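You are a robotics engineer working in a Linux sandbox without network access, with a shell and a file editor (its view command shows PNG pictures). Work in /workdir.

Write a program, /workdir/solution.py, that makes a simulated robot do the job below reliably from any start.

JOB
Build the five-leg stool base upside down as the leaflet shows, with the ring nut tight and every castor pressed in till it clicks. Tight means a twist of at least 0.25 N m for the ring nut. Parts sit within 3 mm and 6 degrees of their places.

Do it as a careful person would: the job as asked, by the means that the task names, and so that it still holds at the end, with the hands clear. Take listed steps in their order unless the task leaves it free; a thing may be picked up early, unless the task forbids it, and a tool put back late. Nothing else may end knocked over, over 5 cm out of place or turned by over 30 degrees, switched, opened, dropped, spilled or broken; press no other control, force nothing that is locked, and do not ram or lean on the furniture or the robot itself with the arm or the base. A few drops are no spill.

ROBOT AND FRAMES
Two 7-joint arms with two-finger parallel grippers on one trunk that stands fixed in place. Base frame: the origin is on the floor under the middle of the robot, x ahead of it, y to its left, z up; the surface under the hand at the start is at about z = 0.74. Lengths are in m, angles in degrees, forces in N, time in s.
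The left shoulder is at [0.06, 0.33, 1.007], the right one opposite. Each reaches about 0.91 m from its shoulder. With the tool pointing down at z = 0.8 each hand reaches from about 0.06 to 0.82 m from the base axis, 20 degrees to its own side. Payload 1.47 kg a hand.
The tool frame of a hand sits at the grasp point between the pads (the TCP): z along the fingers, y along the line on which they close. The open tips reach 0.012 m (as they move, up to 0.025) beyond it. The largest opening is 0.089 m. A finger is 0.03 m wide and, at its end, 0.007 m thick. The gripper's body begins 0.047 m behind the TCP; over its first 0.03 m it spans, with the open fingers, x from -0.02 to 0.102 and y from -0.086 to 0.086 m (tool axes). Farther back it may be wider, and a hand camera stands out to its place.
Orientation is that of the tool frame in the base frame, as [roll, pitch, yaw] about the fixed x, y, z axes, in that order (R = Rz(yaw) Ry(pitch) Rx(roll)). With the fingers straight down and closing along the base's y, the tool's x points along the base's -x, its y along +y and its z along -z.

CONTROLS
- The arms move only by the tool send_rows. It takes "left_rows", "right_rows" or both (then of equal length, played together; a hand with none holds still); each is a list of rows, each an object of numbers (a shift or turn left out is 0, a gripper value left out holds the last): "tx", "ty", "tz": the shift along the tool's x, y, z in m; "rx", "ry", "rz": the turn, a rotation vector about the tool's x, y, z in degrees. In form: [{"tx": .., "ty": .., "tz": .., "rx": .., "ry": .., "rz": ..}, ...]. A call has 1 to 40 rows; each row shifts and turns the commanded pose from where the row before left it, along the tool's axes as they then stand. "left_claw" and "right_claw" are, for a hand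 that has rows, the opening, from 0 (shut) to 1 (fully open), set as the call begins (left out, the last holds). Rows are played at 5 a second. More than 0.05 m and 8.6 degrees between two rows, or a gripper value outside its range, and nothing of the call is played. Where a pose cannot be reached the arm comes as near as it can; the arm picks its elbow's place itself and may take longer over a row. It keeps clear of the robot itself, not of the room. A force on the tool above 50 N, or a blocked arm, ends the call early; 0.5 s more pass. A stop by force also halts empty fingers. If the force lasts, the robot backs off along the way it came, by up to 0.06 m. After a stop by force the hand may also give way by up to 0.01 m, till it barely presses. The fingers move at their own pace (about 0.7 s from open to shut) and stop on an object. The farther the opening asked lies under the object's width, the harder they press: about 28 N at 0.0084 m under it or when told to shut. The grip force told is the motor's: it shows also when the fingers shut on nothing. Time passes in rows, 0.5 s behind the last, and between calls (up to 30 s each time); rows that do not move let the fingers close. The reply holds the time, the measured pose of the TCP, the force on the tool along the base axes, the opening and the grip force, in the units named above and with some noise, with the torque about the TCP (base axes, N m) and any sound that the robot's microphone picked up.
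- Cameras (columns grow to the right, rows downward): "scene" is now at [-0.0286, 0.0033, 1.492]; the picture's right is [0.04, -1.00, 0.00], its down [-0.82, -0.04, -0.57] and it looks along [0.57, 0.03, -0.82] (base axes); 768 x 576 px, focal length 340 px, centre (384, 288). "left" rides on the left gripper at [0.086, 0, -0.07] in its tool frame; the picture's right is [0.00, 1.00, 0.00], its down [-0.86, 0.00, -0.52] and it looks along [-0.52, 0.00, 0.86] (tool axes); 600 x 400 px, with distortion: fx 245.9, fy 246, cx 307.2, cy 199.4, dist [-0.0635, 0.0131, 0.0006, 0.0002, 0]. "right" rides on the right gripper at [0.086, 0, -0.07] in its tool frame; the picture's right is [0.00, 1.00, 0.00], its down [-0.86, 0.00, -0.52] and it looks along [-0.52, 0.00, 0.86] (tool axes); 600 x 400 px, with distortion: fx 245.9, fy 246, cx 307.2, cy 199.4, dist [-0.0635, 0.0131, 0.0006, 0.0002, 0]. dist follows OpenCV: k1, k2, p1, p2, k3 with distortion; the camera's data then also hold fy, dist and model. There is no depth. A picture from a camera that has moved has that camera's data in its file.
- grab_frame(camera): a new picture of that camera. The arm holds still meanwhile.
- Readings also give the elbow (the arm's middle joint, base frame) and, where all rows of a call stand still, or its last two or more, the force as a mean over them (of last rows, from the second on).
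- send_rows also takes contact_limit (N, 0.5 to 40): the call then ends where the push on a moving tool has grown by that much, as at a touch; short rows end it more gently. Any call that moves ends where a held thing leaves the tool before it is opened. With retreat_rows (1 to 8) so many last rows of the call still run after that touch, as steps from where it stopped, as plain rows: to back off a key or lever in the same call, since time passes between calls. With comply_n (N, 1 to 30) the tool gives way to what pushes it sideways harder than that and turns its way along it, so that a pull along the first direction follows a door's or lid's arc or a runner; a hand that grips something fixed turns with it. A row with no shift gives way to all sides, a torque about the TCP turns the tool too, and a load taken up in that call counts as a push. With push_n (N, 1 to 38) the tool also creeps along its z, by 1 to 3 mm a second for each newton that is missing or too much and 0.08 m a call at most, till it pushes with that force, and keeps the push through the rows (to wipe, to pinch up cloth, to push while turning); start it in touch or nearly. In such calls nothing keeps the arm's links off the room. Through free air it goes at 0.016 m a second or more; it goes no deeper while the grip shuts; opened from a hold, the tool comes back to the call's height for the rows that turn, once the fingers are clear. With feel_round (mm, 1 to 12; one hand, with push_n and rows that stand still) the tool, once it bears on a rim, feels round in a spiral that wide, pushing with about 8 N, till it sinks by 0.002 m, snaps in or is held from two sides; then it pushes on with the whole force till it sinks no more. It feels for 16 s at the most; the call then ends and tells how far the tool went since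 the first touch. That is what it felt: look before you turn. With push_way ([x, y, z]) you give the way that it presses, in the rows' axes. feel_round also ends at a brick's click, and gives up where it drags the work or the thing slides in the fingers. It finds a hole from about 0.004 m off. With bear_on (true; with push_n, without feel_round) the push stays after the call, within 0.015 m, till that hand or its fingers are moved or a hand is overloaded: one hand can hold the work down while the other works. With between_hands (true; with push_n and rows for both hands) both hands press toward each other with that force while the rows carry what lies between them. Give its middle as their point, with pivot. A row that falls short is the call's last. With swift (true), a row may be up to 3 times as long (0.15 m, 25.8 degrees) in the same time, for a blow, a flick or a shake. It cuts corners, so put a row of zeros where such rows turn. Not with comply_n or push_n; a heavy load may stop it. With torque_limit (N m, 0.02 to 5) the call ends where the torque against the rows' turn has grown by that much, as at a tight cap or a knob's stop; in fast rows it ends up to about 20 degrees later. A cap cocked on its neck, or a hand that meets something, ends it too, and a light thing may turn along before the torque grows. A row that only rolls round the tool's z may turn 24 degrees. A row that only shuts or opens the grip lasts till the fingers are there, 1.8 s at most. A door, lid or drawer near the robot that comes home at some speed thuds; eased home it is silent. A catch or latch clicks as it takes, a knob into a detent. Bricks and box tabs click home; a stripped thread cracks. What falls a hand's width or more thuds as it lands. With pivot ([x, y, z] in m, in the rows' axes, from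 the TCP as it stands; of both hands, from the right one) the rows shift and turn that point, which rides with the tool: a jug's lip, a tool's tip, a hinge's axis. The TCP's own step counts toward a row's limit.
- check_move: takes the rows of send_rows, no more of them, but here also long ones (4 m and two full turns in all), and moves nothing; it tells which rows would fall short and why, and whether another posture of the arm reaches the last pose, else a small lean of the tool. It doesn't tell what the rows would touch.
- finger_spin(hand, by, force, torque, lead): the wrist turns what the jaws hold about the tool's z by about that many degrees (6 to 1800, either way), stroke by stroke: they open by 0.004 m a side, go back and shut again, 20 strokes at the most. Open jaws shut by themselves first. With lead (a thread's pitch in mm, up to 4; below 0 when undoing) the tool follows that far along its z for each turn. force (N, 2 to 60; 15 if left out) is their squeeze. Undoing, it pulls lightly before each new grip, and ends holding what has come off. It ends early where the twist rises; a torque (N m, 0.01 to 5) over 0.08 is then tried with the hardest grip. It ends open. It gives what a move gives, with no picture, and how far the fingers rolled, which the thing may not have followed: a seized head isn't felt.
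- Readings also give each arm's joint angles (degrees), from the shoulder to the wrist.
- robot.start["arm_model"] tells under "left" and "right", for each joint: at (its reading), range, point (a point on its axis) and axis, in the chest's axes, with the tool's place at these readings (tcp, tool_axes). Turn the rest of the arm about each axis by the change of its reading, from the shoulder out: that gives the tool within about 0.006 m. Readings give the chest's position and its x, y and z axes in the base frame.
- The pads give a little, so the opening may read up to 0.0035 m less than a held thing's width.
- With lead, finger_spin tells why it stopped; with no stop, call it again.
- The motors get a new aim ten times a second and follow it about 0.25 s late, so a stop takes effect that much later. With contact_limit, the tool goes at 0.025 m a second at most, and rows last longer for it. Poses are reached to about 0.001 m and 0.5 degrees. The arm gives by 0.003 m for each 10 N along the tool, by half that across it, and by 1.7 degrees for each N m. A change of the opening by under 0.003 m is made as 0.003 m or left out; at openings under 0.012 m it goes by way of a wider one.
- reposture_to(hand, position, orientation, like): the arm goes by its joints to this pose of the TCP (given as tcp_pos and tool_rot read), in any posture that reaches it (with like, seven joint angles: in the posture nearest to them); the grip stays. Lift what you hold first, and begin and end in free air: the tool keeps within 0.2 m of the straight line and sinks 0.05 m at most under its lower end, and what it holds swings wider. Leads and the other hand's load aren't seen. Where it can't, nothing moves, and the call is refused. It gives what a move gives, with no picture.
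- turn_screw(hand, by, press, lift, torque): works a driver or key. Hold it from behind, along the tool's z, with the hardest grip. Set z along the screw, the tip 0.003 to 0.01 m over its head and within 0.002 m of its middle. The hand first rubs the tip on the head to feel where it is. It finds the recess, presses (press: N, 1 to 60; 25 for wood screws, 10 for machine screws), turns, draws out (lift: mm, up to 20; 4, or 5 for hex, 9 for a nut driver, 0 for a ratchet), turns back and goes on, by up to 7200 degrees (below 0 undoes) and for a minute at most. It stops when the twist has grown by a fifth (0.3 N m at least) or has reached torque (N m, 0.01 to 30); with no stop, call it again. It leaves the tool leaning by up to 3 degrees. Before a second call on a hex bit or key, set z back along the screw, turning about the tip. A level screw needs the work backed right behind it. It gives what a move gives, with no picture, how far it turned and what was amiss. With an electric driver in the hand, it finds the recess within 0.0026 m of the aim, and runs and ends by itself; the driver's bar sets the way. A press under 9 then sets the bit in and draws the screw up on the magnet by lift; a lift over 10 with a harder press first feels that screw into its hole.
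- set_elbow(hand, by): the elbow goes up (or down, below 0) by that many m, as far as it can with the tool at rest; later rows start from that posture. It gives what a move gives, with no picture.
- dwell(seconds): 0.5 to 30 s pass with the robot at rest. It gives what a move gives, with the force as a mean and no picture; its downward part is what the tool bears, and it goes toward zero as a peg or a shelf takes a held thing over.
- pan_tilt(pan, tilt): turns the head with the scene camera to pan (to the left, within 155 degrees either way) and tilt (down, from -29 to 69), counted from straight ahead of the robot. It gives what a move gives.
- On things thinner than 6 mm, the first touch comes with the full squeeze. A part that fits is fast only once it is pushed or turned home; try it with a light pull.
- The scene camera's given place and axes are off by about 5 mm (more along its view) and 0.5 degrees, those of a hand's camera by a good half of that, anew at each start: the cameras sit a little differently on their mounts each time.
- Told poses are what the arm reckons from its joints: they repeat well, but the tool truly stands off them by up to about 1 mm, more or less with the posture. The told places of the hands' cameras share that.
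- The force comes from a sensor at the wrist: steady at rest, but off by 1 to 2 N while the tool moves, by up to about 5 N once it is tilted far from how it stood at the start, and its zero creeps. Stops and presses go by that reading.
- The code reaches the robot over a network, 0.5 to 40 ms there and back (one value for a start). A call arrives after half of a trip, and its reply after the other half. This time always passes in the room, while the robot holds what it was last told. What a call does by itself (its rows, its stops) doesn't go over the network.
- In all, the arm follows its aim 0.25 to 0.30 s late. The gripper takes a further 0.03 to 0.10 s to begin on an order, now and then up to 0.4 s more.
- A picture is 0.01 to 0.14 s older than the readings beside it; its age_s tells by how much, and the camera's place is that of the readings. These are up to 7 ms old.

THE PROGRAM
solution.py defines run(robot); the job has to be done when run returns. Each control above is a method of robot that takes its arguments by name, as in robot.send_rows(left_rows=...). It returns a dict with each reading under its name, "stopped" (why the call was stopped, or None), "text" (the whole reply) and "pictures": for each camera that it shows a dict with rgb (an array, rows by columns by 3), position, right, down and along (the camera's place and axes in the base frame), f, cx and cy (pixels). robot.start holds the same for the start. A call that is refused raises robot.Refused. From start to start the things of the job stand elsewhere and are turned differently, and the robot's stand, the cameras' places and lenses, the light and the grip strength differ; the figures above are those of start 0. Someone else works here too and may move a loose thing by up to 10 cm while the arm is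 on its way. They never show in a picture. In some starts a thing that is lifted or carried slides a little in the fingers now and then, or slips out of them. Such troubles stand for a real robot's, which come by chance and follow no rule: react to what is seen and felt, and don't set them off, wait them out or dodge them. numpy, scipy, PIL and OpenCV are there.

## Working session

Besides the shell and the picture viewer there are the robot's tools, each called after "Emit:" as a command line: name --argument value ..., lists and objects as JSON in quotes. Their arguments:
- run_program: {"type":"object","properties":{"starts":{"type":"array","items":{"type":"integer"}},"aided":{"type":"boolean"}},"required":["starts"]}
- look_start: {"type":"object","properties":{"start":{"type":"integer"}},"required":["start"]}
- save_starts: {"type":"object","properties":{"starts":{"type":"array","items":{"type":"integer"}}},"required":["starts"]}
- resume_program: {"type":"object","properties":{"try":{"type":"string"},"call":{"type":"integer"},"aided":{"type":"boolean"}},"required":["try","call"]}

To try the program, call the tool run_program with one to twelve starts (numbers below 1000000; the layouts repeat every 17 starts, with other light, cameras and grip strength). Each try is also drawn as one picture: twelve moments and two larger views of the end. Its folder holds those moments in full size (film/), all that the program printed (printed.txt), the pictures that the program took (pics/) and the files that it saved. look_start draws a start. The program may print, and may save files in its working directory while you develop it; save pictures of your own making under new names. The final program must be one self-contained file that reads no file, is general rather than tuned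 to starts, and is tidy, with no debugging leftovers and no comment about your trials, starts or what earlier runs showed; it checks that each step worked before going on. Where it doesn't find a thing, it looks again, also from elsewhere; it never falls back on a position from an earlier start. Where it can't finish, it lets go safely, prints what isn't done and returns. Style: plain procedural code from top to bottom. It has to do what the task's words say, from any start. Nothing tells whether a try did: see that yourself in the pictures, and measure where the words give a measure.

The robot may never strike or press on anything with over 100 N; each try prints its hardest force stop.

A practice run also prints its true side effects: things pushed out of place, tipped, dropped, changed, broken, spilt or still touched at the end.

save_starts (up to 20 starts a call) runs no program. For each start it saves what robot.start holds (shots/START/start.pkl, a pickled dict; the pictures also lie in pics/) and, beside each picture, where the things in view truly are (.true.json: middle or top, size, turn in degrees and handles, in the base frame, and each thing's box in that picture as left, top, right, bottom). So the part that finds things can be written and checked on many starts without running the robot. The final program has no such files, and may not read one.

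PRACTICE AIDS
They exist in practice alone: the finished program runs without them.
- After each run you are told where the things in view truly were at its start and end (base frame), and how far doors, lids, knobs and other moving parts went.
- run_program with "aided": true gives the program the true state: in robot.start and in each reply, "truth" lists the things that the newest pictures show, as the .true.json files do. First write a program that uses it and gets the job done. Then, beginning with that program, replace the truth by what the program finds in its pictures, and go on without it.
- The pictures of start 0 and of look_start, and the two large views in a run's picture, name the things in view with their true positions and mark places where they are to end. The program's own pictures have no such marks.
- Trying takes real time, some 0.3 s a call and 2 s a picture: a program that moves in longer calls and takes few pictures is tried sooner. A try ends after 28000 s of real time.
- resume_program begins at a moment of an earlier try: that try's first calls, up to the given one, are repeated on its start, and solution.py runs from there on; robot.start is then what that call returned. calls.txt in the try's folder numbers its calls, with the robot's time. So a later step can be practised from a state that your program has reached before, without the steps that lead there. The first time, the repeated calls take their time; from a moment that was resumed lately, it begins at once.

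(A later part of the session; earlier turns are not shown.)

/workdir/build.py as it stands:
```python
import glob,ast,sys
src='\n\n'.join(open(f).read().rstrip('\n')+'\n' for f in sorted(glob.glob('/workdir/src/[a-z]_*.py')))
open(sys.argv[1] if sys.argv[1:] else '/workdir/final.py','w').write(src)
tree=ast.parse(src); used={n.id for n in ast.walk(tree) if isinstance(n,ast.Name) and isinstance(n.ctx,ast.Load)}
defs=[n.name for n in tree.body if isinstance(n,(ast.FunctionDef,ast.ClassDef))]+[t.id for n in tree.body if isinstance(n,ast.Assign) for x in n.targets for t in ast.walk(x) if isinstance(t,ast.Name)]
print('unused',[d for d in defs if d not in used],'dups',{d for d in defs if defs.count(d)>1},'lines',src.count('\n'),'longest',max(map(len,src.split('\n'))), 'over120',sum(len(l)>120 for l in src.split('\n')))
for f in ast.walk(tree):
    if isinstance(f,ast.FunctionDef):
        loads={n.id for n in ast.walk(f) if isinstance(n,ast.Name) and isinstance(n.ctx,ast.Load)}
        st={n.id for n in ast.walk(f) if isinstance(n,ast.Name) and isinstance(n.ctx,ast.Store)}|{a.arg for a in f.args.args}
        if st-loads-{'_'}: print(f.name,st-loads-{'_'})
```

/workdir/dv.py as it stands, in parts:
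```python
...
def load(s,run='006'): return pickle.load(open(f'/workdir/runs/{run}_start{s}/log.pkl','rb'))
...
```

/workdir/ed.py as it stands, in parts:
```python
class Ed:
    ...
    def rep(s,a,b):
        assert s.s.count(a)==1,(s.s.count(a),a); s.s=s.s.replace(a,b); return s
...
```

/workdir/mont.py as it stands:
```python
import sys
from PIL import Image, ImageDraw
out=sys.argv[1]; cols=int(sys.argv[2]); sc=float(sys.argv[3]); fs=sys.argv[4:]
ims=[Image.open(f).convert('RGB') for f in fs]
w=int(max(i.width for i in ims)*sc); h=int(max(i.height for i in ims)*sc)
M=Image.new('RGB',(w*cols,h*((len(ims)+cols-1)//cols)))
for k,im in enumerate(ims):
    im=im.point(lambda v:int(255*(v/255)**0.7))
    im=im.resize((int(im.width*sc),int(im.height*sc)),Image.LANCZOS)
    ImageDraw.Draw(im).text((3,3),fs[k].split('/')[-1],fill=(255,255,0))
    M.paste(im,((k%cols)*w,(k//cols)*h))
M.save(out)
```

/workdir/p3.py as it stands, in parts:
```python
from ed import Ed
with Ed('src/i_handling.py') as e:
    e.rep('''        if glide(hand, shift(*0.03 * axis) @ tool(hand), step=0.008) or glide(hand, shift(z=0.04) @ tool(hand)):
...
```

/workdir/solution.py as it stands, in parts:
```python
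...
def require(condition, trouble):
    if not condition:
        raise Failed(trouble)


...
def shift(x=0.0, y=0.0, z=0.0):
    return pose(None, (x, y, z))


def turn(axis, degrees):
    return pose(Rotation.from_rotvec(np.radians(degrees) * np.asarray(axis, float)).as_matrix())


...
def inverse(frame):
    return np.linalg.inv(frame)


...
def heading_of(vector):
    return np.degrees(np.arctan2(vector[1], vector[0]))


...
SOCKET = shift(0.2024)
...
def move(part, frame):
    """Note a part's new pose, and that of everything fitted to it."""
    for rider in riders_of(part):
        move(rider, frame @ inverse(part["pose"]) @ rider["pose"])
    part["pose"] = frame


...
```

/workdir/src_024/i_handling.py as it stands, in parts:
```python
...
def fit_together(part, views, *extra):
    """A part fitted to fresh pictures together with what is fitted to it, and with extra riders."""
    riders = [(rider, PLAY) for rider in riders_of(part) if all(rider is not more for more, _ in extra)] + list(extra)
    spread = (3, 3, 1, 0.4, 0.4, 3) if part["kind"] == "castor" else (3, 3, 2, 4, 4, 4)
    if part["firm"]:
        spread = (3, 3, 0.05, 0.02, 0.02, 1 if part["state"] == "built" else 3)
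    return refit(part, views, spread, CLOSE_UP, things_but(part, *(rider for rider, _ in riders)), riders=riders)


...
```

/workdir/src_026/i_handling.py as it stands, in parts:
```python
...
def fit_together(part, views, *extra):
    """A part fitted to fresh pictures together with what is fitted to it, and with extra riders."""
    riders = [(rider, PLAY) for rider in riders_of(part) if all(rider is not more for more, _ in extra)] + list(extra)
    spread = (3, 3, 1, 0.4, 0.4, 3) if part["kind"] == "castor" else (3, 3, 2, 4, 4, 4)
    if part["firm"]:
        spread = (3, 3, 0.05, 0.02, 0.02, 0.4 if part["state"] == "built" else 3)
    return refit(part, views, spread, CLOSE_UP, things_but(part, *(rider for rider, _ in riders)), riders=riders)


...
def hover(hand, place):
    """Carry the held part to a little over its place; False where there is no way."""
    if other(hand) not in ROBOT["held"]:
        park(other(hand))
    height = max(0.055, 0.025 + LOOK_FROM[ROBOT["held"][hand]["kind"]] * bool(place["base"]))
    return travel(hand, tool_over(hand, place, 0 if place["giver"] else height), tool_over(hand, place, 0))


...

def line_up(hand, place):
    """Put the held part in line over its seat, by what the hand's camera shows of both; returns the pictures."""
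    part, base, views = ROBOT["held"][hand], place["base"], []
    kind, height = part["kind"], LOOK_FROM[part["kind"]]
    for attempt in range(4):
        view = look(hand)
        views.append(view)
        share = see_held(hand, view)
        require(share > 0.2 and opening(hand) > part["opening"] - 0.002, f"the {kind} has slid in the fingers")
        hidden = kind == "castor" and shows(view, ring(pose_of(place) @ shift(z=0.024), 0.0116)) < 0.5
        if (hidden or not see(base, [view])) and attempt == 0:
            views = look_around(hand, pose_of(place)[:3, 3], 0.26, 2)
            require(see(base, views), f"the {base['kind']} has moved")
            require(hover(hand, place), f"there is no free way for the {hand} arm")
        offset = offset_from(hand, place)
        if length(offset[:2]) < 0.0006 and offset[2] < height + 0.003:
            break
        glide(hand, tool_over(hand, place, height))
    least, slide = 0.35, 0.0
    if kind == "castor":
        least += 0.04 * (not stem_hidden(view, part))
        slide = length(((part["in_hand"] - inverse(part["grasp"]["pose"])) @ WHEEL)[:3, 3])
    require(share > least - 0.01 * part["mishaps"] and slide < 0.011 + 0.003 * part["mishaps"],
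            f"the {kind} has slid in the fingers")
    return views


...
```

Emit:
run_program --starts '[133,135,136,138,139,140,141,143,145,149]'

```text
start 133: the program ran to its end; ended at 1560 s after 904 calls; force stops 0; side effects: none; picture: runs/026_start133/film.png
truly, at the start (base frame, m): slotted hub middle [0.675, 0.069, 0.777], turned -118.0 degrees; locking plate middle [0.707, -0.22, 0.768], turned -87.0 degrees; base leg middle [0.418, 0.469, 0.775], turned 108.0 degrees; socket insert middle [0.453, -0.319, 0.767], turned -87.0 degrees; base leg middle [0.542, 0.523, 0.775], turned 95.0 degrees; socket insert middle [0.537, -0.315, 0.767], turned -87.0 degrees; base leg middle [0.619, 0.484, 0.775], turned 98.0 degrees; socket insert middle [0.586, -0.32, 0.767], turned 145.0 degrees; base leg middle [0.705, 0.463, 0.775], turned 79.0 degrees; socket insert middle [0.818, -0.177, 0.767], turned 154.0 degrees; base leg middle [0.84, 0.498, 0.773], turned 123.0 degrees; socket insert middle [0.729, -0.307, 0.767], turned 127.0 degrees; ring nut middle [0.552, -0.155, 0.758], turned 124.0 degrees; grey castor middle [0.483, -0.484, 0.779], turned 105.0 degrees; grey castor middle [0.545, -0.385, 0.796], turned 3.0 degrees; grey castor middle [0.629, -0.38, 0.796], turned 3.0 degrees
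truly, at the end (base frame, m): slotted hub middle [0.569, 0.099, 0.777], turned -90.0 degrees; locking plate middle [0.57, 0.099, 0.794], turned 89.0 degrees; base leg middle [0.456, 0.183, 0.763], turned 144.0 degrees; socket insert middle [0.643, -0.124, 0.771], turned -152.0 degrees; base leg middle [0.614, 0.235, 0.763], turned 72.0 degrees; socket insert middle [0.805, 0.099, 0.771], turned -150.0 degrees; base leg middle [0.455, 0.016, 0.763], turned -144.0 degrees; socket insert middle [0.381, 0.238, 0.771], turned 114.0 degrees; base leg middle [0.614, -0.036, 0.763], turned -72.0 degrees; socket insert middle [0.38, -0.039, 0.771], turned -54.0 degrees; base leg middle [0.711, 0.099, 0.763], turned 0.0 degrees; socket insert middle [0.643, 0.323, 0.771], turned 136.0 degrees; ring nut middle [0.569, 0.099, 0.811], turned -134.0 degrees; grey castor middle [0.366, -0.049, 0.805], turned -144.0 degrees; grey castor middle [0.367, 0.247, 0.805], turned 146.0 degrees; grey castor middle [0.821, 0.099, 0.805], turned 0.0 degrees
Trouble: the left hand met something.
The stool base is built.

start 135: the program ran to its end; ended at 1335 s after 842 calls; force stops 0; side effects: none; picture: runs/026_start135/film.png
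truly, at the start (base frame, m): slotted hub middle [0.542, 0.199, 0.777], turned -167.0 degrees; locking plate middle [0.616, -0.221, 0.768], turned -89.0 degrees; base leg middle [0.361, 0.482, 0.775], turned 92.0 degrees; socket insert middle [0.389, -0.327, 0.767], turned -88.0 degrees; base leg middle [0.445, 0.485, 0.775], turned 92.0 degrees; socket insert middle [0.471, -0.31, 0.767], turned 24.0 degrees; base leg middle [0.538, 0.477, 0.775], turned 87.0 degrees; socket insert middle [0.528, -0.309, 0.767], turned -89.0 degrees; base leg middle [0.612, 0.491, 0.775], turned 92.0 degrees; socket insert middle [0.569, -0.303, 0.767], turned 91.0 degrees; base leg middle [0.696, 0.494, 0.775], turned 92.0 degrees; socket insert middle [0.696, -0.305, 0.767], turned -89.0 degrees; ring nut middle [0.325, -0.099, 0.749], turned 175.0 degrees; grey castor middle [0.366, -0.383, 0.796], turned 2.0 degrees; grey castor middle [0.45, -0.381, 0.796], turned 2.0 degrees; grey castor middle [0.53, -0.389, 0.791], turned 54.0 degrees
truly, at the end (base frame, m): slotted hub middle [0.512, 0.089, 0.777], turned -61.0 degrees; locking plate middle [0.512, 0.088, 0.794], turned 159.0 degrees; base leg middle [0.617, -0.008, 0.763], turned -43.0 degrees; base leg middle [0.636, 0.158, 0.763], turned 29.0 degrees; socket insert middle [0.28, 0.116, 0.771], turned -97.0 degrees; base leg middle [0.485, 0.228, 0.763], turned 101.0 degrees; socket insert middle [0.685, -0.071, 0.771], turned -44.0 degrees; base leg middle [0.372, 0.105, 0.763], turned 173.0 degrees; base leg middle [0.453, -0.04, 0.763], turned -115.0 degrees; socket insert middle [0.718, 0.203, 0.771], turned -34.0 degrees; ring nut middle [0.512, 0.089, 0.811], turned 19.0 degrees; grey castor middle [0.464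, 0.335, 0.805], turned 101.0 degrees; grey castor middle [0.263, 0.118, 0.805], turned 173.0 degrees; grey castor middle [0.732, 0.212, 0.805], turned 30.0 degrees; grey castor middle [0.697, -0.082, 0.805], turned -43.0 degrees; grey castor middle [0.408, -0.14, 0.805], turned -114.0 degrees
Trouble: the leg was not gripped well.
The stool base is built.

start 136: the program ran to its end; ended at 1122 s after 720 calls; force stops 0; side effects: none; picture: runs/026_start136/film.png
truly, at the start (base frame, m): slotted hub middle [0.444, 0.114, 0.777], turned 144.0 degrees; locking plate middle [0.575, -0.272, 0.768], turned -90.0 degrees; base leg middle [0.318, 0.511, 0.775], turned 80.0 degrees; socket insert middle [0.332, -0.368, 0.767], turned -10.0 degrees; base leg middle [0.405, 0.54, 0.775], turned 77.0 degrees; socket insert middle [0.378, -0.376, 0.767], turned -123.0 degrees; base leg middle [0.486, 0.489, 0.775], turned 71.0 degrees; socket insert middle [0.449, -0.367, 0.767], turned -149.0 degrees; base leg middle [0.569, 0.503, 0.775], turned 77.0 degrees; socket insert middle [0.726, -0.168, 0.755], turned 6.0 degrees; base leg middle [0.662, 0.48, 0.775], turned -107.0 degrees; socket insert middle [0.617, -0.363, 0.767], turned 46.0 degrees; ring nut middle [0.311, -0.277, 0.761], turned 162.0 degrees; grey castor middle [0.389, -0.53, 0.774], turned 49.0 degrees; grey castor middle [0.405, -0.428, 0.796], turned 0.0 degrees; grey castor middle [0.489, -0.428, 0.796], turned 0.0 degrees
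truly, at the end (base frame, m): slotted hub middle [0.465, 0.062, 0.777], turned 168.0 degrees; locking plate middle [0.464, 0.062, 0.794], turned -63.0 degrees; base leg middle [0.588, -0.01, 0.763], turned -30.0 degrees; socket insert middle [0.416, -0.168, 0.771], turned 26.0 degrees; base leg middle [0.324, 0.048, 0.763], turned -174.0 degrees; socket insert middle [0.232, 0.04, 0.771], turned -114.0 degrees; base leg middle [0.572, 0.156, 0.763], turned 41.0 degrees; base leg middle [0.408, 0.193, 0.763], turned 113.0 degrees; socket insert middle [0.642, 0.217, 0.771], turned 165.0 degrees; base leg middle [0.435, -0.077, 0.763], turned -102.0 degrees; ring nut middle [0.465, 0.062, 0.811], turned -31.0 degrees; grey castor middle [0.215, 0.038, 0.805], turned -175.0 degrees; grey castor middle [0.654, 0.228, 0.805], turned 42.0 degrees; grey castor middle [0.412, -0.184, 0.805], turned -102.0 degrees; grey castor middle [0.682, -0.065, 0.805], turned -31.0 degrees; grey castor middle [0.364, 0.293, 0.805], turned 118.0 degrees
Trouble: the castor has slid in the fingers.
The stool base is built.

start 138: the program ran to its end; ended at 1464 s after 871 calls; force stops 0; side effects: none; picture: runs/026_start138/film.png
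truly, at the start (base frame, m): slotted hub middle [0.457, 0.141, 0.777], turned -135.0 degrees; locking plate middle [0.575, -0.222, 0.768], turned -90.0 degrees; base leg middle [0.275, 0.572, 0.775], turned 67.0 degrees; socket insert middle [0.318, -0.288, 0.762], turned -55.0 degrees; base leg middle [0.372, 0.548, 0.775], turned 90.0 degrees; socket insert middle [0.401, -0.308, 0.767], turned -90.0 degrees; base leg middle [0.453, 0.588, 0.775], turned 87.0 degrees; socket insert middle [0.244, -0.319, 0.75], turned 80.0 degrees; base leg middle [0.54, 0.549, 0.775], turned 90.0 degrees; socket insert middle [0.579, -0.324, 0.767], turned -76.0 degrees; base leg middle [0.66, 0.408, 0.773], turned 66.0 degrees; socket insert middle [0.662, -0.116, 0.75], turned -175.0 degrees; ring nut middle [0.288, -0.161, 0.758], turned -163.0 degrees; grey castor middle [0.328, -0.343, 0.787], turned -83.0 degrees; grey castor middle [0.413, -0.371, 0.791], turned -87.0 degrees; grey castor middle [0.489, -0.378, 0.796], turned 0.0 degrees
truly, at the end (base frame, m): slotted hub middle [0.464, 0.109, 0.777], turned 95.0 degrees; locking plate middle [0.464, 0.108, 0.794], turned 47.0 degrees; base leg middle [0.587, 0.036, 0.763], turned -30.0 degrees; socket insert middle [0.231, 0.088, 0.771], turned 67.0 degrees; base leg middle [0.323, 0.097, 0.763], turned -175.0 degrees; socket insert middle [0.373, 0.327, 0.771], turned -140.0 degrees; base leg middle [0.572, 0.203, 0.763], turned 41.0 degrees; base leg middle [0.409, 0.241, 0.763], turned 113.0 degrees; socket insert middle [0.642, 0.264, 0.771], turned 72.0 degrees; base leg middle [0.433, -0.029, 0.763], turned -103.0 degrees; ring nut middle [0.464, 0.109, 0.811], turned 138.0 degrees; grey castor middle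 [0.408, -0.136, 0.805], turned -103.0 degrees; grey castor middle [0.654, 0.275, 0.805], turned 41.0 degrees; grey castor middle [0.681, -0.019, 0.805], turned -30.0 degrees; grey castor middle [0.366, 0.342, 0.805], turned 113.0 degrees; grey castor middle [0.214, 0.087, 0.805], turned -174.0 degrees
The stool base is built.

start 139: the program ran to its end; ended at 1373 s after 871 calls; force stops 0; side effects: none; picture: runs/026_start139/film.png
truly, at the start (base frame, m): slotted hub middle [0.643, 0.039, 0.777], turned -60.0 degrees; locking plate middle [0.675, -0.272, 0.768], turned -90.0 degrees; base leg middle [0.394, 0.509, 0.775], turned 84.0 degrees; socket insert middle [0.417, -0.358, 0.767], turned -90.0 degrees; base leg middle [0.51, 0.5, 0.775], turned 94.0 degrees; socket insert middle [0.501, -0.358, 0.767], turned -90.0 degrees; base leg middle [0.594, 0.506, 0.775], turned 94.0 degrees; socket insert middle [0.585, -0.358, 0.767], turned -90.0 degrees; base leg middle [0.678, 0.512, 0.775], turned 94.0 degrees; socket insert middle [0.777, -0.161, 0.755], turned -152.0 degrees; base leg middle [0.8, 0.435, 0.775], turned 54.0 degrees; socket insert middle [0.732, -0.366, 0.767], turned 85.0 degrees; ring nut middle [0.545, -0.202, 0.759], turned -41.0 degrees; grey castor middle [0.464, -0.52, 0.774], turned 148.0 degrees; grey castor middle [0.505, -0.428, 0.796], turned 0.0 degrees; grey castor middle [0.589, -0.428, 0.796], turned 0.0 degrees
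truly, at the end (base frame, m): slotted hub middle [0.553, 0.08, 0.777], turned 143.0 degrees; locking plate middle [0.554, 0.08, 0.794], turned 128.0 degrees; base leg middle [0.689, 0.124, 0.763], turned 18.0 degrees; socket insert middle [0.332, 0.156, 0.771], turned 88.0 degrees; base leg middle [0.47, -0.034, 0.763], turned -126.0 degrees; socket insert middle [0.556, 0.315, 0.771], turned 104.0 degrees; base leg middle [0.555, 0.222, 0.763], turned 90.0 degrees; socket insert middle [0.778, 0.152, 0.771], turned -29.0 degrees; base leg middle [0.419, 0.126, 0.763], turned 161.0 degrees; socket insert middle [0.416, -0.109, 0.771], turned 24.0 degrees; base leg middle [0.637, -0.035, 0.763], turned -54.0 degrees; socket insert middle [0.692, -0.11, 0.771], turned -138.0 degrees; ring nut middle [0.553, 0.08, 0.811], turned -3.0 degrees; grey castor middle [0.405, -0.123, 0.805], turned -126.0 degrees; grey castor middle [0.702, -0.123, 0.805], turned -54.0 degrees; grey castor middle [0.556, 0.331, 0.805], turned 90.0 degrees
Trouble: the nut is not where it was.
The stool base is built.

start 140: the program ran to its end; ended at 1435 s after 891 calls; force stops 0; side effects: none; picture: runs/026_start140/film.png
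truly, at the start (base frame, m): slotted hub middle [0.571, 0.071, 0.777], turned 35.0 degrees; locking plate middle [0.562, -0.268, 0.768], turned -87.0 degrees; base leg middle [0.32, 0.5, 0.775], turned 90.0 degrees; socket insert middle [0.308, -0.365, 0.767], turned -88.0 degrees; base leg middle [0.404, 0.5, 0.775], turned 90.0 degrees; socket insert middle [0.513, -0.386, 0.767], turned 133.0 degrees; base leg middle [0.488, 0.5, 0.775], turned 90.0 degrees; socket insert middle [0.445, -0.376, 0.767], turned 118.0 degrees; base leg middle [0.57, 0.524, 0.775], turned 90.0 degrees; socket insert middle [0.56, -0.355, 0.767], turned -88.0 degrees; base leg middle [0.715, 0.36, 0.763], turned 83.0 degrees; socket insert middle [0.687, -0.149, 0.75], turned -7.0 degrees; ring nut middle [0.382, -0.15, 0.749], turned -73.0 degrees; grey castor middle [0.315, -0.435, 0.796], turned 3.0 degrees; grey castor middle [0.399, -0.431, 0.796], turned 3.0 degrees; grey castor middle [0.478, -0.441, 0.791], turned 78.0 degrees
truly, at the end (base frame, m): slotted hub middle [0.483, 0.07, 0.777], turned -114.0 degrees; locking plate middle [0.484, 0.07, 0.794], turned -153.0 degrees; base leg middle [0.614, 0.012, 0.763], turned -24.0 degrees; socket insert middle [0.366, 0.273, 0.771], turned -137.0 degrees; base leg middle [0.468, -0.071, 0.763], turned -97.0 degrees; socket insert middle [0.64, 0.246, 0.771], turned -56.0 degrees; base leg middle [0.412, 0.193, 0.763], turned 120.0 degrees; socket insert middle [0.699, -0.025, 0.771], turned -102.0 degrees; base leg middle [0.578, 0.177, 0.763], turned 48.0 degrees; socket insert middle [0.254, 0.021, 0.771], turned 176.0 degrees; base leg middle [0.345, 0.04, 0.763], turned -168.0 degrees; socket insert middle [0.458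, -0.163, 0.771], turned -125.0 degrees; ring nut middle [0.483, 0.07, 0.811], turned 161.0 degrees; grey castor middle [0.714, -0.032, 0.805], turned -24.0 degrees; grey castor middle [0.651, 0.258, 0.805], turned 48.0 degrees; grey castor middle [0.357, 0.288, 0.805], turned 122.0 degrees
Trouble: the insert did not go in.
The stool base is built.

start 141: the program ran to its end; ended at 1448 s after 862 calls; force stops 0; side effects: none; picture: runs/026_start141/film.png
truly, at the start (base frame, m): slotted hub middle [0.684, 0.073, 0.777], turned -60.0 degrees; locking plate middle [0.725, -0.272, 0.768], turned -90.0 degrees; base leg middle [0.454, 0.519, 0.775], turned -60.0 degrees; socket insert middle [0.438, -0.351, 0.767], turned 147.0 degrees; base leg middle [0.563, 0.541, 0.775], turned 85.0 degrees; socket insert middle [0.503, -0.367, 0.767], turned 172.0 degrees; base leg middle [0.538, 0.318, 0.763], turned 2.0 degrees; socket insert middle [0.635, -0.358, 0.767], turned -90.0 degrees; base leg middle [0.719, 0.493, 0.775], turned 87.0 degrees; socket insert middle [0.832, -0.187, 0.755], turned -16.0 degrees; base leg middle [0.875, 0.497, 0.772], turned -32.0 degrees; socket insert middle [0.673, -0.368, 0.767], turned 74.0 degrees; ring nut middle [0.46, -0.212, 0.761], turned -89.0 degrees; grey castor middle [0.435, -0.47, 0.778], turned -9.0 degrees; grey castor middle [0.553, -0.46, 0.776], turned 56.0 degrees; grey castor middle [0.639, -0.428, 0.796], turned 0.0 degrees
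truly, at the end (base frame, m): slotted hub middle [0.568, 0.11, 0.777], turned 54.0 degrees; locking plate middle [0.568, 0.109, 0.794], turned 39.0 degrees; base leg middle [0.452, 0.028, 0.763], turned -145.0 degrees; socket insert middle [0.804, 0.109, 0.771], turned 31.0 degrees; base leg middle [0.61, -0.025, 0.763], turned -73.0 degrees; socket insert middle [0.642, 0.333, 0.771], turned -169.0 degrees; base leg middle [0.613, 0.245, 0.763], turned 72.0 degrees; socket insert middle [0.638, -0.113, 0.771], turned 47.0 degrees; base leg middle [0.453, 0.194, 0.763], turned 144.0 degrees; socket insert middle [0.376, -0.025, 0.771], turned -42.0 degrees; base leg middle [0.71, 0.109, 0.763], turned 0.0 degrees; socket insert middle [0.378, 0.25, 0.771], turned -66.0 degrees; ring nut middle [0.568, 0.11, 0.811], turned 61.0 degrees; grey castor middle [0.643, -0.129, 0.805], turned -73.0 degrees; grey castor middle [0.363, -0.035, 0.805], turned -145.0 degrees; grey castor middle [0.647, 0.349, 0.805], turned 72.0 degrees
The stool base is built.

start 143: the program ran to its end; ended at 1870 s after 1130 calls; force stops 0; side effects: none; picture: runs/026_start143/film.png
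truly, at the start (base frame, m): slotted hub middle [0.617, 0.142, 0.777], turned 64.0 degrees; locking plate middle [0.725, -0.222, 0.768], turned -90.0 degrees; base leg middle [0.428, 0.409, 0.772], turned 72.0 degrees; socket insert middle [0.447, -0.331, 0.767], turned 1.0 degrees; base leg middle [0.524, 0.561, 0.775], turned 90.0 degrees; socket insert middle [0.51, -0.307, 0.767], turned -114.0 degrees; base leg middle [0.606, 0.389, 0.763], turned -164.0 degrees; socket insert middle [0.583, -0.307, 0.767], turned 38.0 degrees; base leg middle [0.692, 0.562, 0.775], turned 90.0 degrees; socket insert middle [0.719, -0.308, 0.767], turned -90.0 degrees; base leg middle [0.855, 0.591, 0.77], turned -125.0 degrees; socket insert middle [0.758, -0.323, 0.767], turned -7.0 degrees; ring nut middle [0.611, -0.099, 0.749], turned -33.0 degrees; grey castor middle [0.411, -0.405, 0.772], turned 1.0 degrees; grey castor middle [0.555, -0.378, 0.796], turned 0.0 degrees; grey castor middle [0.639, -0.378, 0.796], turned 0.0 degrees
truly, at the end (base frame, m): slotted hub middle [0.562, 0.165, 0.777], turned 63.0 degrees; locking plate middle [0.563, 0.165, 0.794], turned -20.0 degrees; base leg middle [0.436, 0.23, 0.763], turned 153.0 degrees; socket insert middle [0.353, 0.272, 0.771], turned -24.0 degrees; base leg middle [0.463, 0.064, 0.763], turned -135.0 degrees; socket insert middle [0.669, -0.043, 0.771], turned -95.0 degrees; base leg middle [0.626, 0.039, 0.763], turned -63.0 degrees; socket insert middle [0.795, 0.204, 0.771], turned 99.0 degrees; base leg middle [0.584, 0.305, 0.763], turned 81.0 degrees; socket insert middle [0.599, 0.397, 0.771], turned -99.0 degrees; base leg middle [0.703, 0.188, 0.763], turned 9.0 degrees; socket insert middle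 [0.397, -0.002, 0.771], turned 151.0 degrees; ring nut middle [0.562, 0.165, 0.811], turned -155.0 degrees; grey castor middle [0.677, -0.058, 0.805], turned -63.0 degrees; grey castor middle [0.601, 0.413, 0.805], turned 81.0 degrees; grey castor middle [0.811, 0.206, 0.805], turned 9.0 degrees
Trouble: the leg did not come up with the hand.
Trouble: the leg did not go in.
Trouble: the leg did not come up with the hand.
Trouble: the plate did not come up with the hand.
Trouble: the insert has slid in the fingers.
Trouble: the right arm was stopped on its way.
The stool base is built.

start 145: the program ran to its end; ended at 1105 s after 710 calls; force stops 0; side effects: none; picture: runs/026_start145/film.png
truly, at the start (base frame, m): slotted hub middle [0.558, 0.021, 0.777], turned 157.0 degrees; locking plate middle [0.544, -0.275, 0.768], turned -91.0 degrees; base leg middle [0.28, 0.503, 0.775], turned 116.0 degrees; socket insert middle [0.285, -0.357, 0.767], turned -91.0 degrees; base leg middle [0.382, 0.498, 0.775], turned 91.0 degrees; socket insert middle [0.369, -0.358, 0.767], turned -91.0 degrees; base leg middle [0.348, 0.353, 0.763], turned 1.0 degrees; socket insert middle [0.453, -0.36, 0.767], turned -91.0 degrees; base leg middle [0.521, 0.516, 0.775], turned 107.0 degrees; socket insert middle [0.554, -0.365, 0.767], turned 163.0 degrees; base leg middle [0.692, 0.323, 0.756], turned -3.0 degrees; socket insert middle [0.664, -0.239, 0.767], turned 96.0 degrees; ring nut middle [0.324, -0.261, 0.761], turned -24.0 degrees; grey castor middle [0.288, -0.427, 0.796], turned -1.0 degrees; grey castor middle [0.372, -0.428, 0.796], turned -1.0 degrees; grey castor middle [0.456, -0.43, 0.796], turned -1.0 degrees
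truly, at the end (base frame, m): slotted hub middle [0.466, 0.06, 0.777], turned 24.0 degrees; locking plate middle [0.466, 0.061, 0.794], turned -88.0 degrees; base leg middle [0.325, 0.044, 0.763], turned -173.0 degrees; socket insert middle [0.414, -0.169, 0.771], turned -103.0 degrees; base leg middle [0.435, -0.078, 0.763], turned -103.0 degrees; socket insert middle [0.233, 0.034, 0.771], turned -71.0 degrees; base leg middle [0.408, 0.19, 0.763], turned 113.0 degrees; base leg middle [0.572, 0.155, 0.763], turned 42.0 degrees; socket insert middle [0.642, 0.216, 0.771], turned -15.0 degrees; base leg middle [0.589, -0.011, 0.763], turned -30.0 degrees; socket insert middle [0.372, 0.276, 0.771], turned -73.0 degrees; ring nut middle [0.466, 0.06, 0.811], turned -137.0 degrees; grey castor middle [0.684, -0.066, 0.805], turned -30.0 degrees; grey castor middle [0.365, 0.291, 0.805], turned 114.0 degrees; grey castor middle [0.654, 0.227, 0.805], turned 42.0 degrees; grey castor middle [0.216, 0.032, 0.805], turned -173.0 degrees
Trouble: the hub was not gripped well.
The stool base is built.

start 149: the program ran to its end; ended at 1436 s after 875 calls; force stops 0; side effects: none; picture: runs/026_start149/film.png
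truly, at the start (base frame, m): slotted hub middle [0.498, 0.089, 0.777], turned -24.0 degrees; locking plate middle [0.625, -0.222, 0.768], turned -90.0 degrees; base leg middle [0.349, 0.489, 0.775], turned 97.0 degrees; socket insert middle [0.348, -0.309, 0.767], turned 154.0 degrees; base leg middle [0.432, 0.5, 0.775], turned 97.0 degrees; socket insert middle [0.492, -0.308, 0.767], turned -157.0 degrees; base leg middle [0.516, 0.51, 0.775], turned 97.0 degrees; socket insert middle [0.535, -0.308, 0.767], turned -90.0 degrees; base leg middle [0.599, 0.52, 0.775], turned 97.0 degrees; socket insert middle [0.712, -0.131, 0.755], turned -161.0 degrees; base leg middle [0.783, 0.457, 0.77], turned 171.0 degrees; socket insert middle [0.721, -0.223, 0.767], turned -172.0 degrees; ring nut middle [0.544, -0.092, 0.749], turned -153.0 degrees; grey castor middle [0.371, -0.378, 0.796], turned 0.0 degrees; grey castor middle [0.411, -0.306, 0.776], turned 135.0 degrees; grey castor middle [0.539, -0.378, 0.796], turned 0.0 degrees
truly, at the end (base frame, m): slotted hub middle [0.51, 0.102, 0.777], turned -67.0 degrees; locking plate middle [0.51, 0.102, 0.794], turned 23.0 degrees; base leg middle [0.371, 0.133, 0.763], turned 167.0 degrees; socket insert middle [0.39, -0.1, 0.771], turned -59.0 degrees; base leg middle [0.437, -0.02, 0.763], turned -121.0 degrees; socket insert middle [0.281, 0.154, 0.771], turned -13.0 degrees; base leg middle [0.641, 0.157, 0.763], turned 23.0 degrees; socket insert middle [0.664, -0.075, 0.771], turned 27.0 degrees; base leg middle [0.497, 0.243, 0.763], turned 95.0 degrees; socket insert middle [0.489, 0.335, 0.771], turned -8.0 degrees; base leg middle [0.603, -0.005, 0.763], turned -49.0 degrees; socket insert middle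 [0.727, 0.194, 0.771], turned -120.0 degrees; ring nut middle [0.51, 0.102, 0.811], turned 22.0 degrees; grey castor middle [0.742, 0.2, 0.805], turned 23.0 degrees; grey castor middle [0.265, 0.157, 0.805], turned 167.0 degrees; grey castor middle [0.487, 0.352, 0.805], turned 95.0 degrees
Trouble: the leg did not go in.
The stool base is built.
```

```bash
cd /workdir; ls runs/026_start133/film; python - <<'EOF'
import cv2
im=cv2.imread('runs/026_start133/film.png'); print(im.shape)
EOF
```

```text
00_0s.png
01_44s.png
02_87s.png
03_185s.png
04_259s.png
05_403s.png
06_555s.png
07_804s.png
08_942s.png
09_1175s.png
10_1330s.png
11_1560s.png
(1000, 1280, 3)
```

View /workdir/runs/026_start136/film.png

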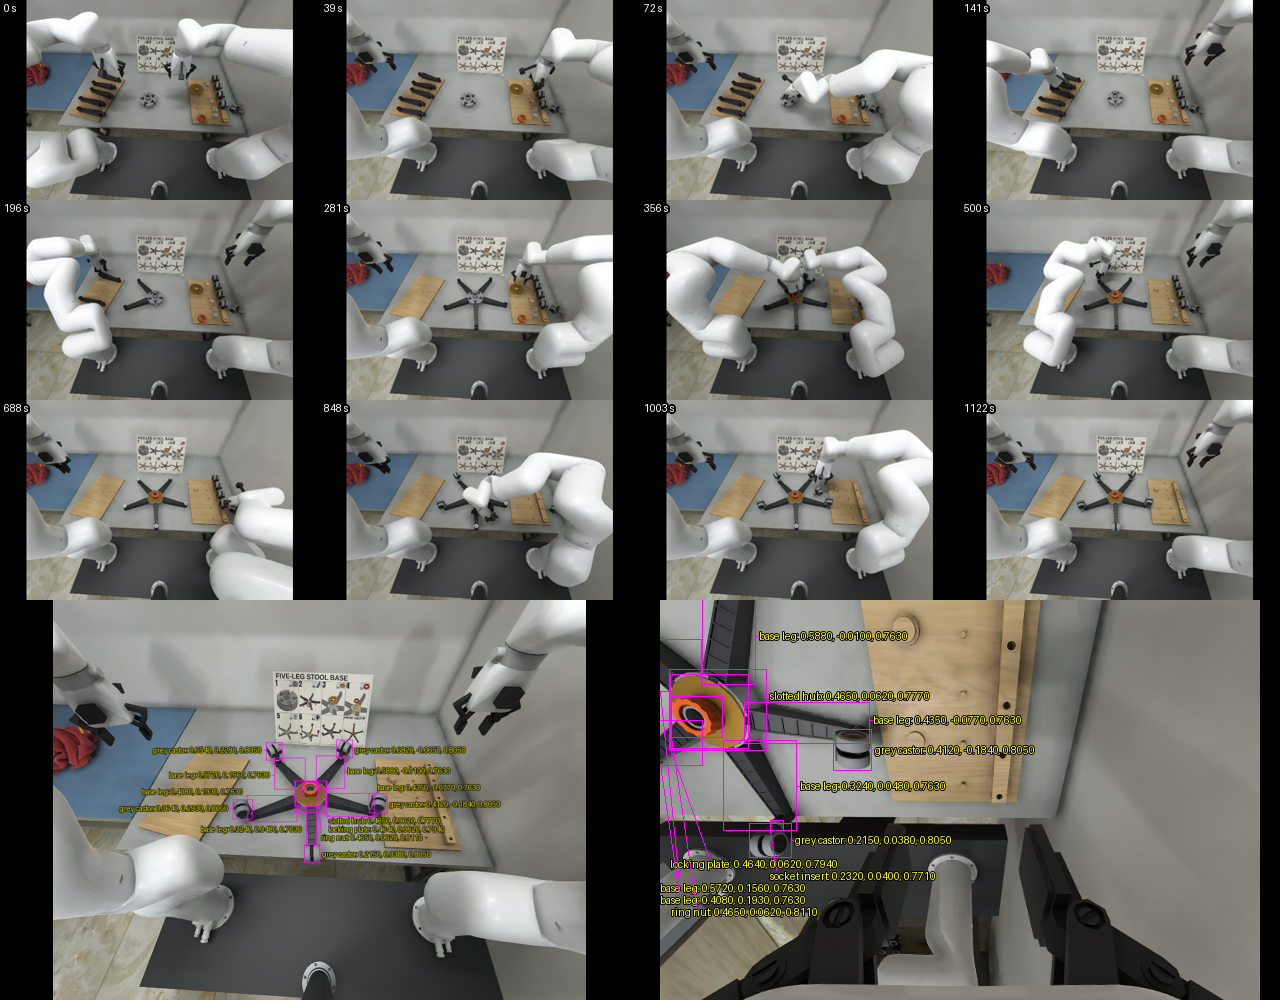

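```bash
cd /workdir && cat > ends.py <<'EOF'
import cv2,glob,sys,numpy as np
ims=[]
for r in sorted(glob.glob(f'runs/{sys.argv[1]}_start*')):
    f=sorted(glob.glob(r+'/film/*.png'))[-1]; im=cv2.imread(f); h,w=im.shape[:2]
    im=im[int(.22*h):int(.72*h),int(.2*w):int(.92*w)]; im=cv2.resize((255*(im/255.)**.75).astype(np.uint8),(600,313),interpolation=cv2.INTER_CUBIC)
    cv2.putText(im,r.split('start')[1],(5,22),0,.8,(0,255,255),2); ims.append(im)
while len(ims)%3: ims.append(0*ims[0])
cv2.imwrite('/tmp/ends.png',np.vstack([np.hstack(ims[k:k+3]) for k in range(0,len(ims),3)]))
EOF
python ends.py 026
```

```text
(no output)
```

View /tmp/ends.png

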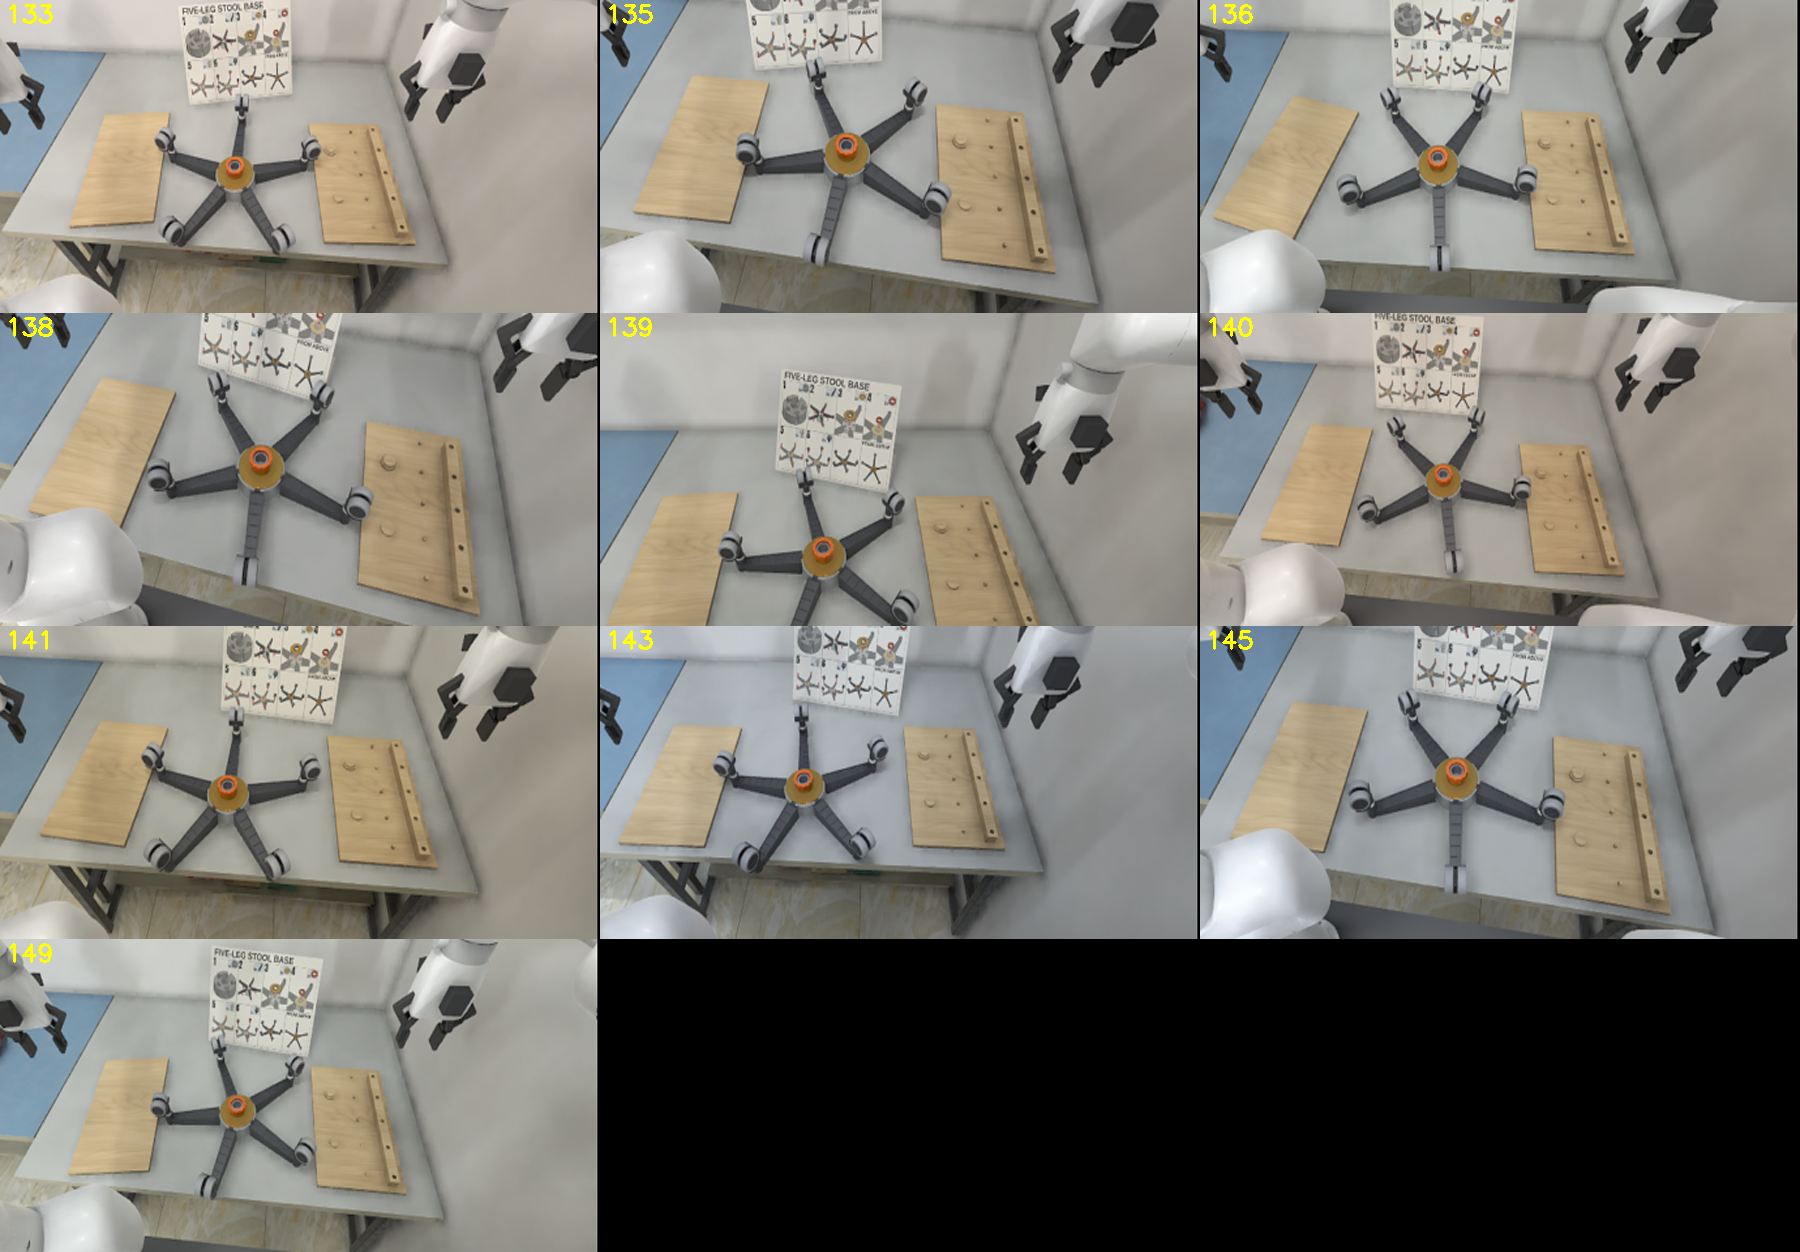

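```bash
cd /workdir
python - <<'EOF'
import json,glob,numpy as np
for f in sorted(glob.glob('runs/026_start136/pics/*.json'),key=lambda f:int(f.split('/')[-1].split('_')[0])):
    n=int(f.split('/')[-1].split('_')[0]); j=json.load(open(f))
    if n>470: print(f.split('/')[-1][:-5],np.round(j['position'],3),np.round(j['along'],2),end=' | ')
EOF
```

```text
476_right [ 0.505 -0.112  0.912] [-0.6  -0.39 -0.69] | 479_right [ 0.502 -0.11   0.882] [-0.59 -0.39 -0.7 ] | 482_right [ 0.503 -0.11   0.88 ] [-0.6  -0.39 -0.7 ] | 488_right [ 0.514 -0.103  0.921] [-0.6  -0.39 -0.7 ] | 493_right [ 0.41  -0.426  0.993] [-0.07  0.   -1.  ] | 501_right [0.676 0.252 1.022] [-0.02 -0.02 -1.  ] | 504_right [0.64  0.219 1.023] [-0. -0. -1.] | 507_right [0.515 0.232 0.991] [ 0.48 -0.06 -0.88] | 511_right [0.678 0.251 0.994] [-0.02 -0.02 -1.  ] | 526_right [ 0.539 -0.426  0.95 ] [ 0.68  0.   -0.73] | 534_right [0.411 0.199 0.964] [-0.34  0.64 -0.69] | 537_right [0.412 0.198 0.938] [-0.33  0.64 -0.69] | 551_right [ 0.665 -0.427  0.965] [-0.56  0.01 -0.83] | 559_right [ 0.755 -0.106  0.988] [-0.45  0.26 -0.85] | 562_right [ 0.754 -0.106  0.963] [-0.44  0.26 -0.86] | 574_right [ 0.581 -0.426  0.966] [-0.56  0.   -0.83] | 583_right [0.133 0.03  0.989] [ 0.51  0.05 -0.86] | 586_right [0.133 0.027 0.962] [ 0.52  0.06 -0.85] | 589_right [0.133 0.028 0.964] [ 0.51  0.05 -0.86] | 595_left [ 0.412 -0.061  1.009] [ 0.18  0.41 -0.9 ] | 598_left [0.466 0.06  1.04 ] [-0.  0. -1.] | 601_left [0.556 0.156 1.009] [-0.3  -0.32 -0.9 ] | 605_right [0.313 0.056 0.867] [ 0.   -0.88 -0.48] | 614_right [ 0.395 -0.113  0.978] [-0.37  0.24 -0.9 ] | 617_right [0.257 0.019 0.977] [ 0.26 -0.36 -0.9 ] | 620_right [ 0.254 -0.066  0.992] [ 0.27  0.03 -0.96] | 623_right [ 0.311 -0.12   0.991] [ 0.01  0.28 -0.96] | 627_right [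 0.316 -0.038  0.946] [-0.01 -0.11 -0.99] | 636_right [ 0.433 -0.081  0.965] [-0.15 -0.71 -0.69] | 639_right [ 0.434 -0.078  0.94 ] [-0.14 -0.7  -0.7 ] | 642_right [ 0.433 -0.079  0.939] [-0.15 -0.71 -0.69] | 653_right [ 0.376 -0.418  0.959] [ 0.08 -0.48 -0.88] | 657_right [ 0.349 -0.496  0.98 ] [ 0.21 -0.12 -0.97] | 664_right [ 0.39  -0.393  0.89 ] [ 0.04 -0.73 -0.68] | 672_right [ 0.619 -0.108  0.908] [-0.47 -0.2  -0.86] | 679_right [ 0.589 -0.2    0.965] [-0.24  0.37 -0.9 ] | 682_right [ 0.537 -0.119  0.988] [-0.01 -0.   -1.  ] | 685_right [ 0.511 -0.025  0.966] [ 0.11 -0.43 -0.9 ] | 688_right [ 0.476 -0.102  0.979] [ 0.27 -0.08 -0.96] | 693_right [ 0.571 -0.18   0.931] [-0.17  0.28 -0.95] | 702_right [0.097 0.026 0.906] [ 0.96  0.1  -0.24] | 705_right [0.102 0.024 0.879] [ 0.96  0.11 -0.24] | 708_right [0.103 0.025 0.879] [ 0.96  0.11 -0.24] | 711_right [0.102 0.024 0.879] [ 0.96  0.11 -0.24] | 722_right [0.342 0.049 0.954] [-0.72 -0.07 -0.69] | 736_left [ 0.411 -0.064  1.048] [ 0.18  0.4  -0.9 ] | 739_left [0.466 0.06  1.08 ] [ 0.  0. -1.] | 742_left [0.56  0.16  1.048] [-0.31 -0.32 -0.9 ] | 745_left [0.441 0.144 1.068] [ 0.08 -0.27 -0.96] | 751_right [0.558 0.008 0.921] [ 0.44 -0.27 -0.86] | 761_left [ 0.41  -0.064  1.048] [ 0.18  0.4  -0.9 ] | 764_left [0.466 0.06  1.08 ] [ 0.  0. -1.] | 767_left [0.56  0.16  1.048] [-0.31 -0.32 -0.9 ] | 771_left [0.44  0.144 1.067] [ 0.08 -0.27 -0.96] | 
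```

```bash
cd /workdir && P=runs/026_start136/pics; python mont.py /tmp/m.png 3 1.0 $P/526_right.png $P/534_right.png $P/537_right.png; grep -h "press \[" runs/02[45]_*/dev.txt | sed -E 's/.*turn//' | tr -d '[],' | awk '{print $3}' | sort -n | tr '\n' ' '
```

```text
-0.5 -0.4 -0.3 -0.3 -0.3 -0.2 -0.2 -0.2 -0.2 -0.2 -0.2 -0.2 -0.2 -0.2 -0.2 -0.2 -0.2 -0.1 -0.1 -0.1 -0.1 -0.1 -0.1 -0.1 -0.1 -0.1 -0.1 -0.1 -0.1 -0.1 -0.1 -0.1 -0.0 -0.0 -0.0 -0.0 -0.0 -0.0 -0.0 0.0 0.0 0.0 0.0 0.1 0.1 0.1 0.1 0.1 0.1 0.1 0.1 0.1 0.2 0.2 0.2 0.2 0.2 0.2 0.2 0.2 0.3 0.3 0.3 0.3 0.5 
```

View /tmp/m.png

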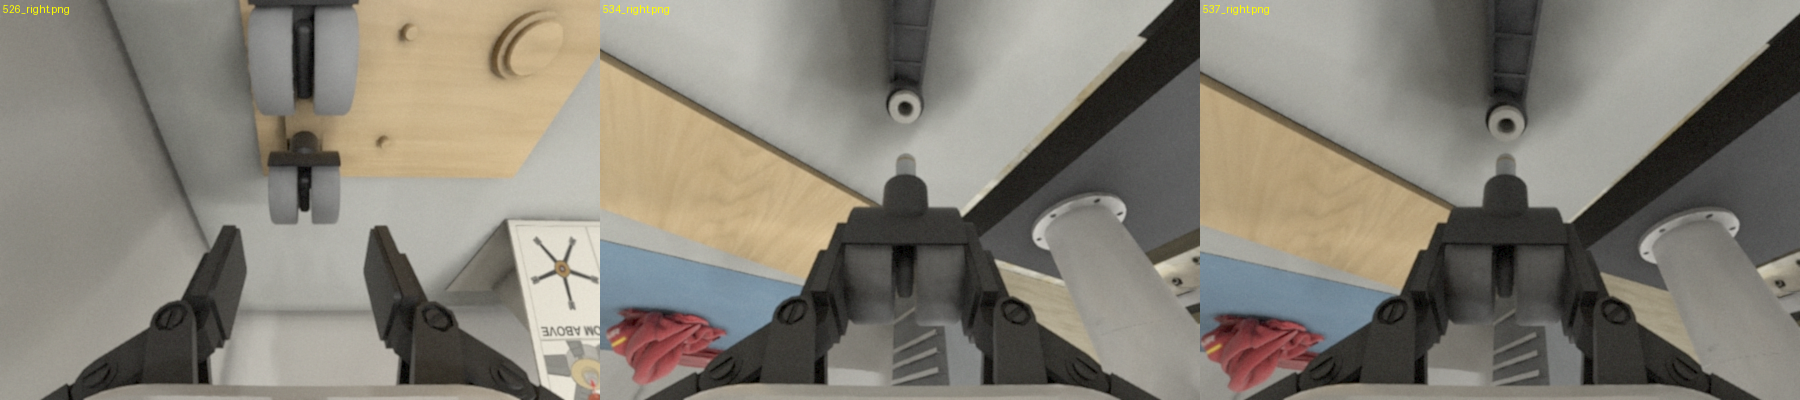

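```bash
cd /workdir && cat > /tmp/e5.py <<'EOF'
import sys; sys.path.insert(0,'/workdir')
from ed import Ed
with Ed('src/i_handling.py') as e:
    e.rep('''0.4 if part["state"] == "built" else 3)''','''1 if part["state"] == "built" else 3)''')
    e.rep('''def line_up(hand, place):''','''def from_its_slot(leg):
    """The pose of a built leg that runs from its slot in the hub to where its socket was seen."""
    slot, socket = (leg["base"]["pose"] @ leg["seat"])[:3, 3], (leg["pose"] @ SOCKET)[:3, 3]
    return shift(*socket) @ turn(Z, heading_of(socket - slot)) @ inverse(SOCKET)


def line_up(hand, place):''')
    e.rep('''            require(hover(hand, place), f"there is no free way for the {hand} arm")
        offset''','''            require(hover(hand, place), f"there is no free way for the {hand} arm")
        if base["kind"] == "leg":
            move(base, from_its_slot(base))
        offset''')
EOF
python /tmp/e5.py && python build.py && cp stub.py solution.py && cat solution.py
```

```text
unused ['run'] dups set() lines 2423 longest 120 over120 0
SRC='/workdir/src'
exec(open('/workdir/dev_common.py').read())
```

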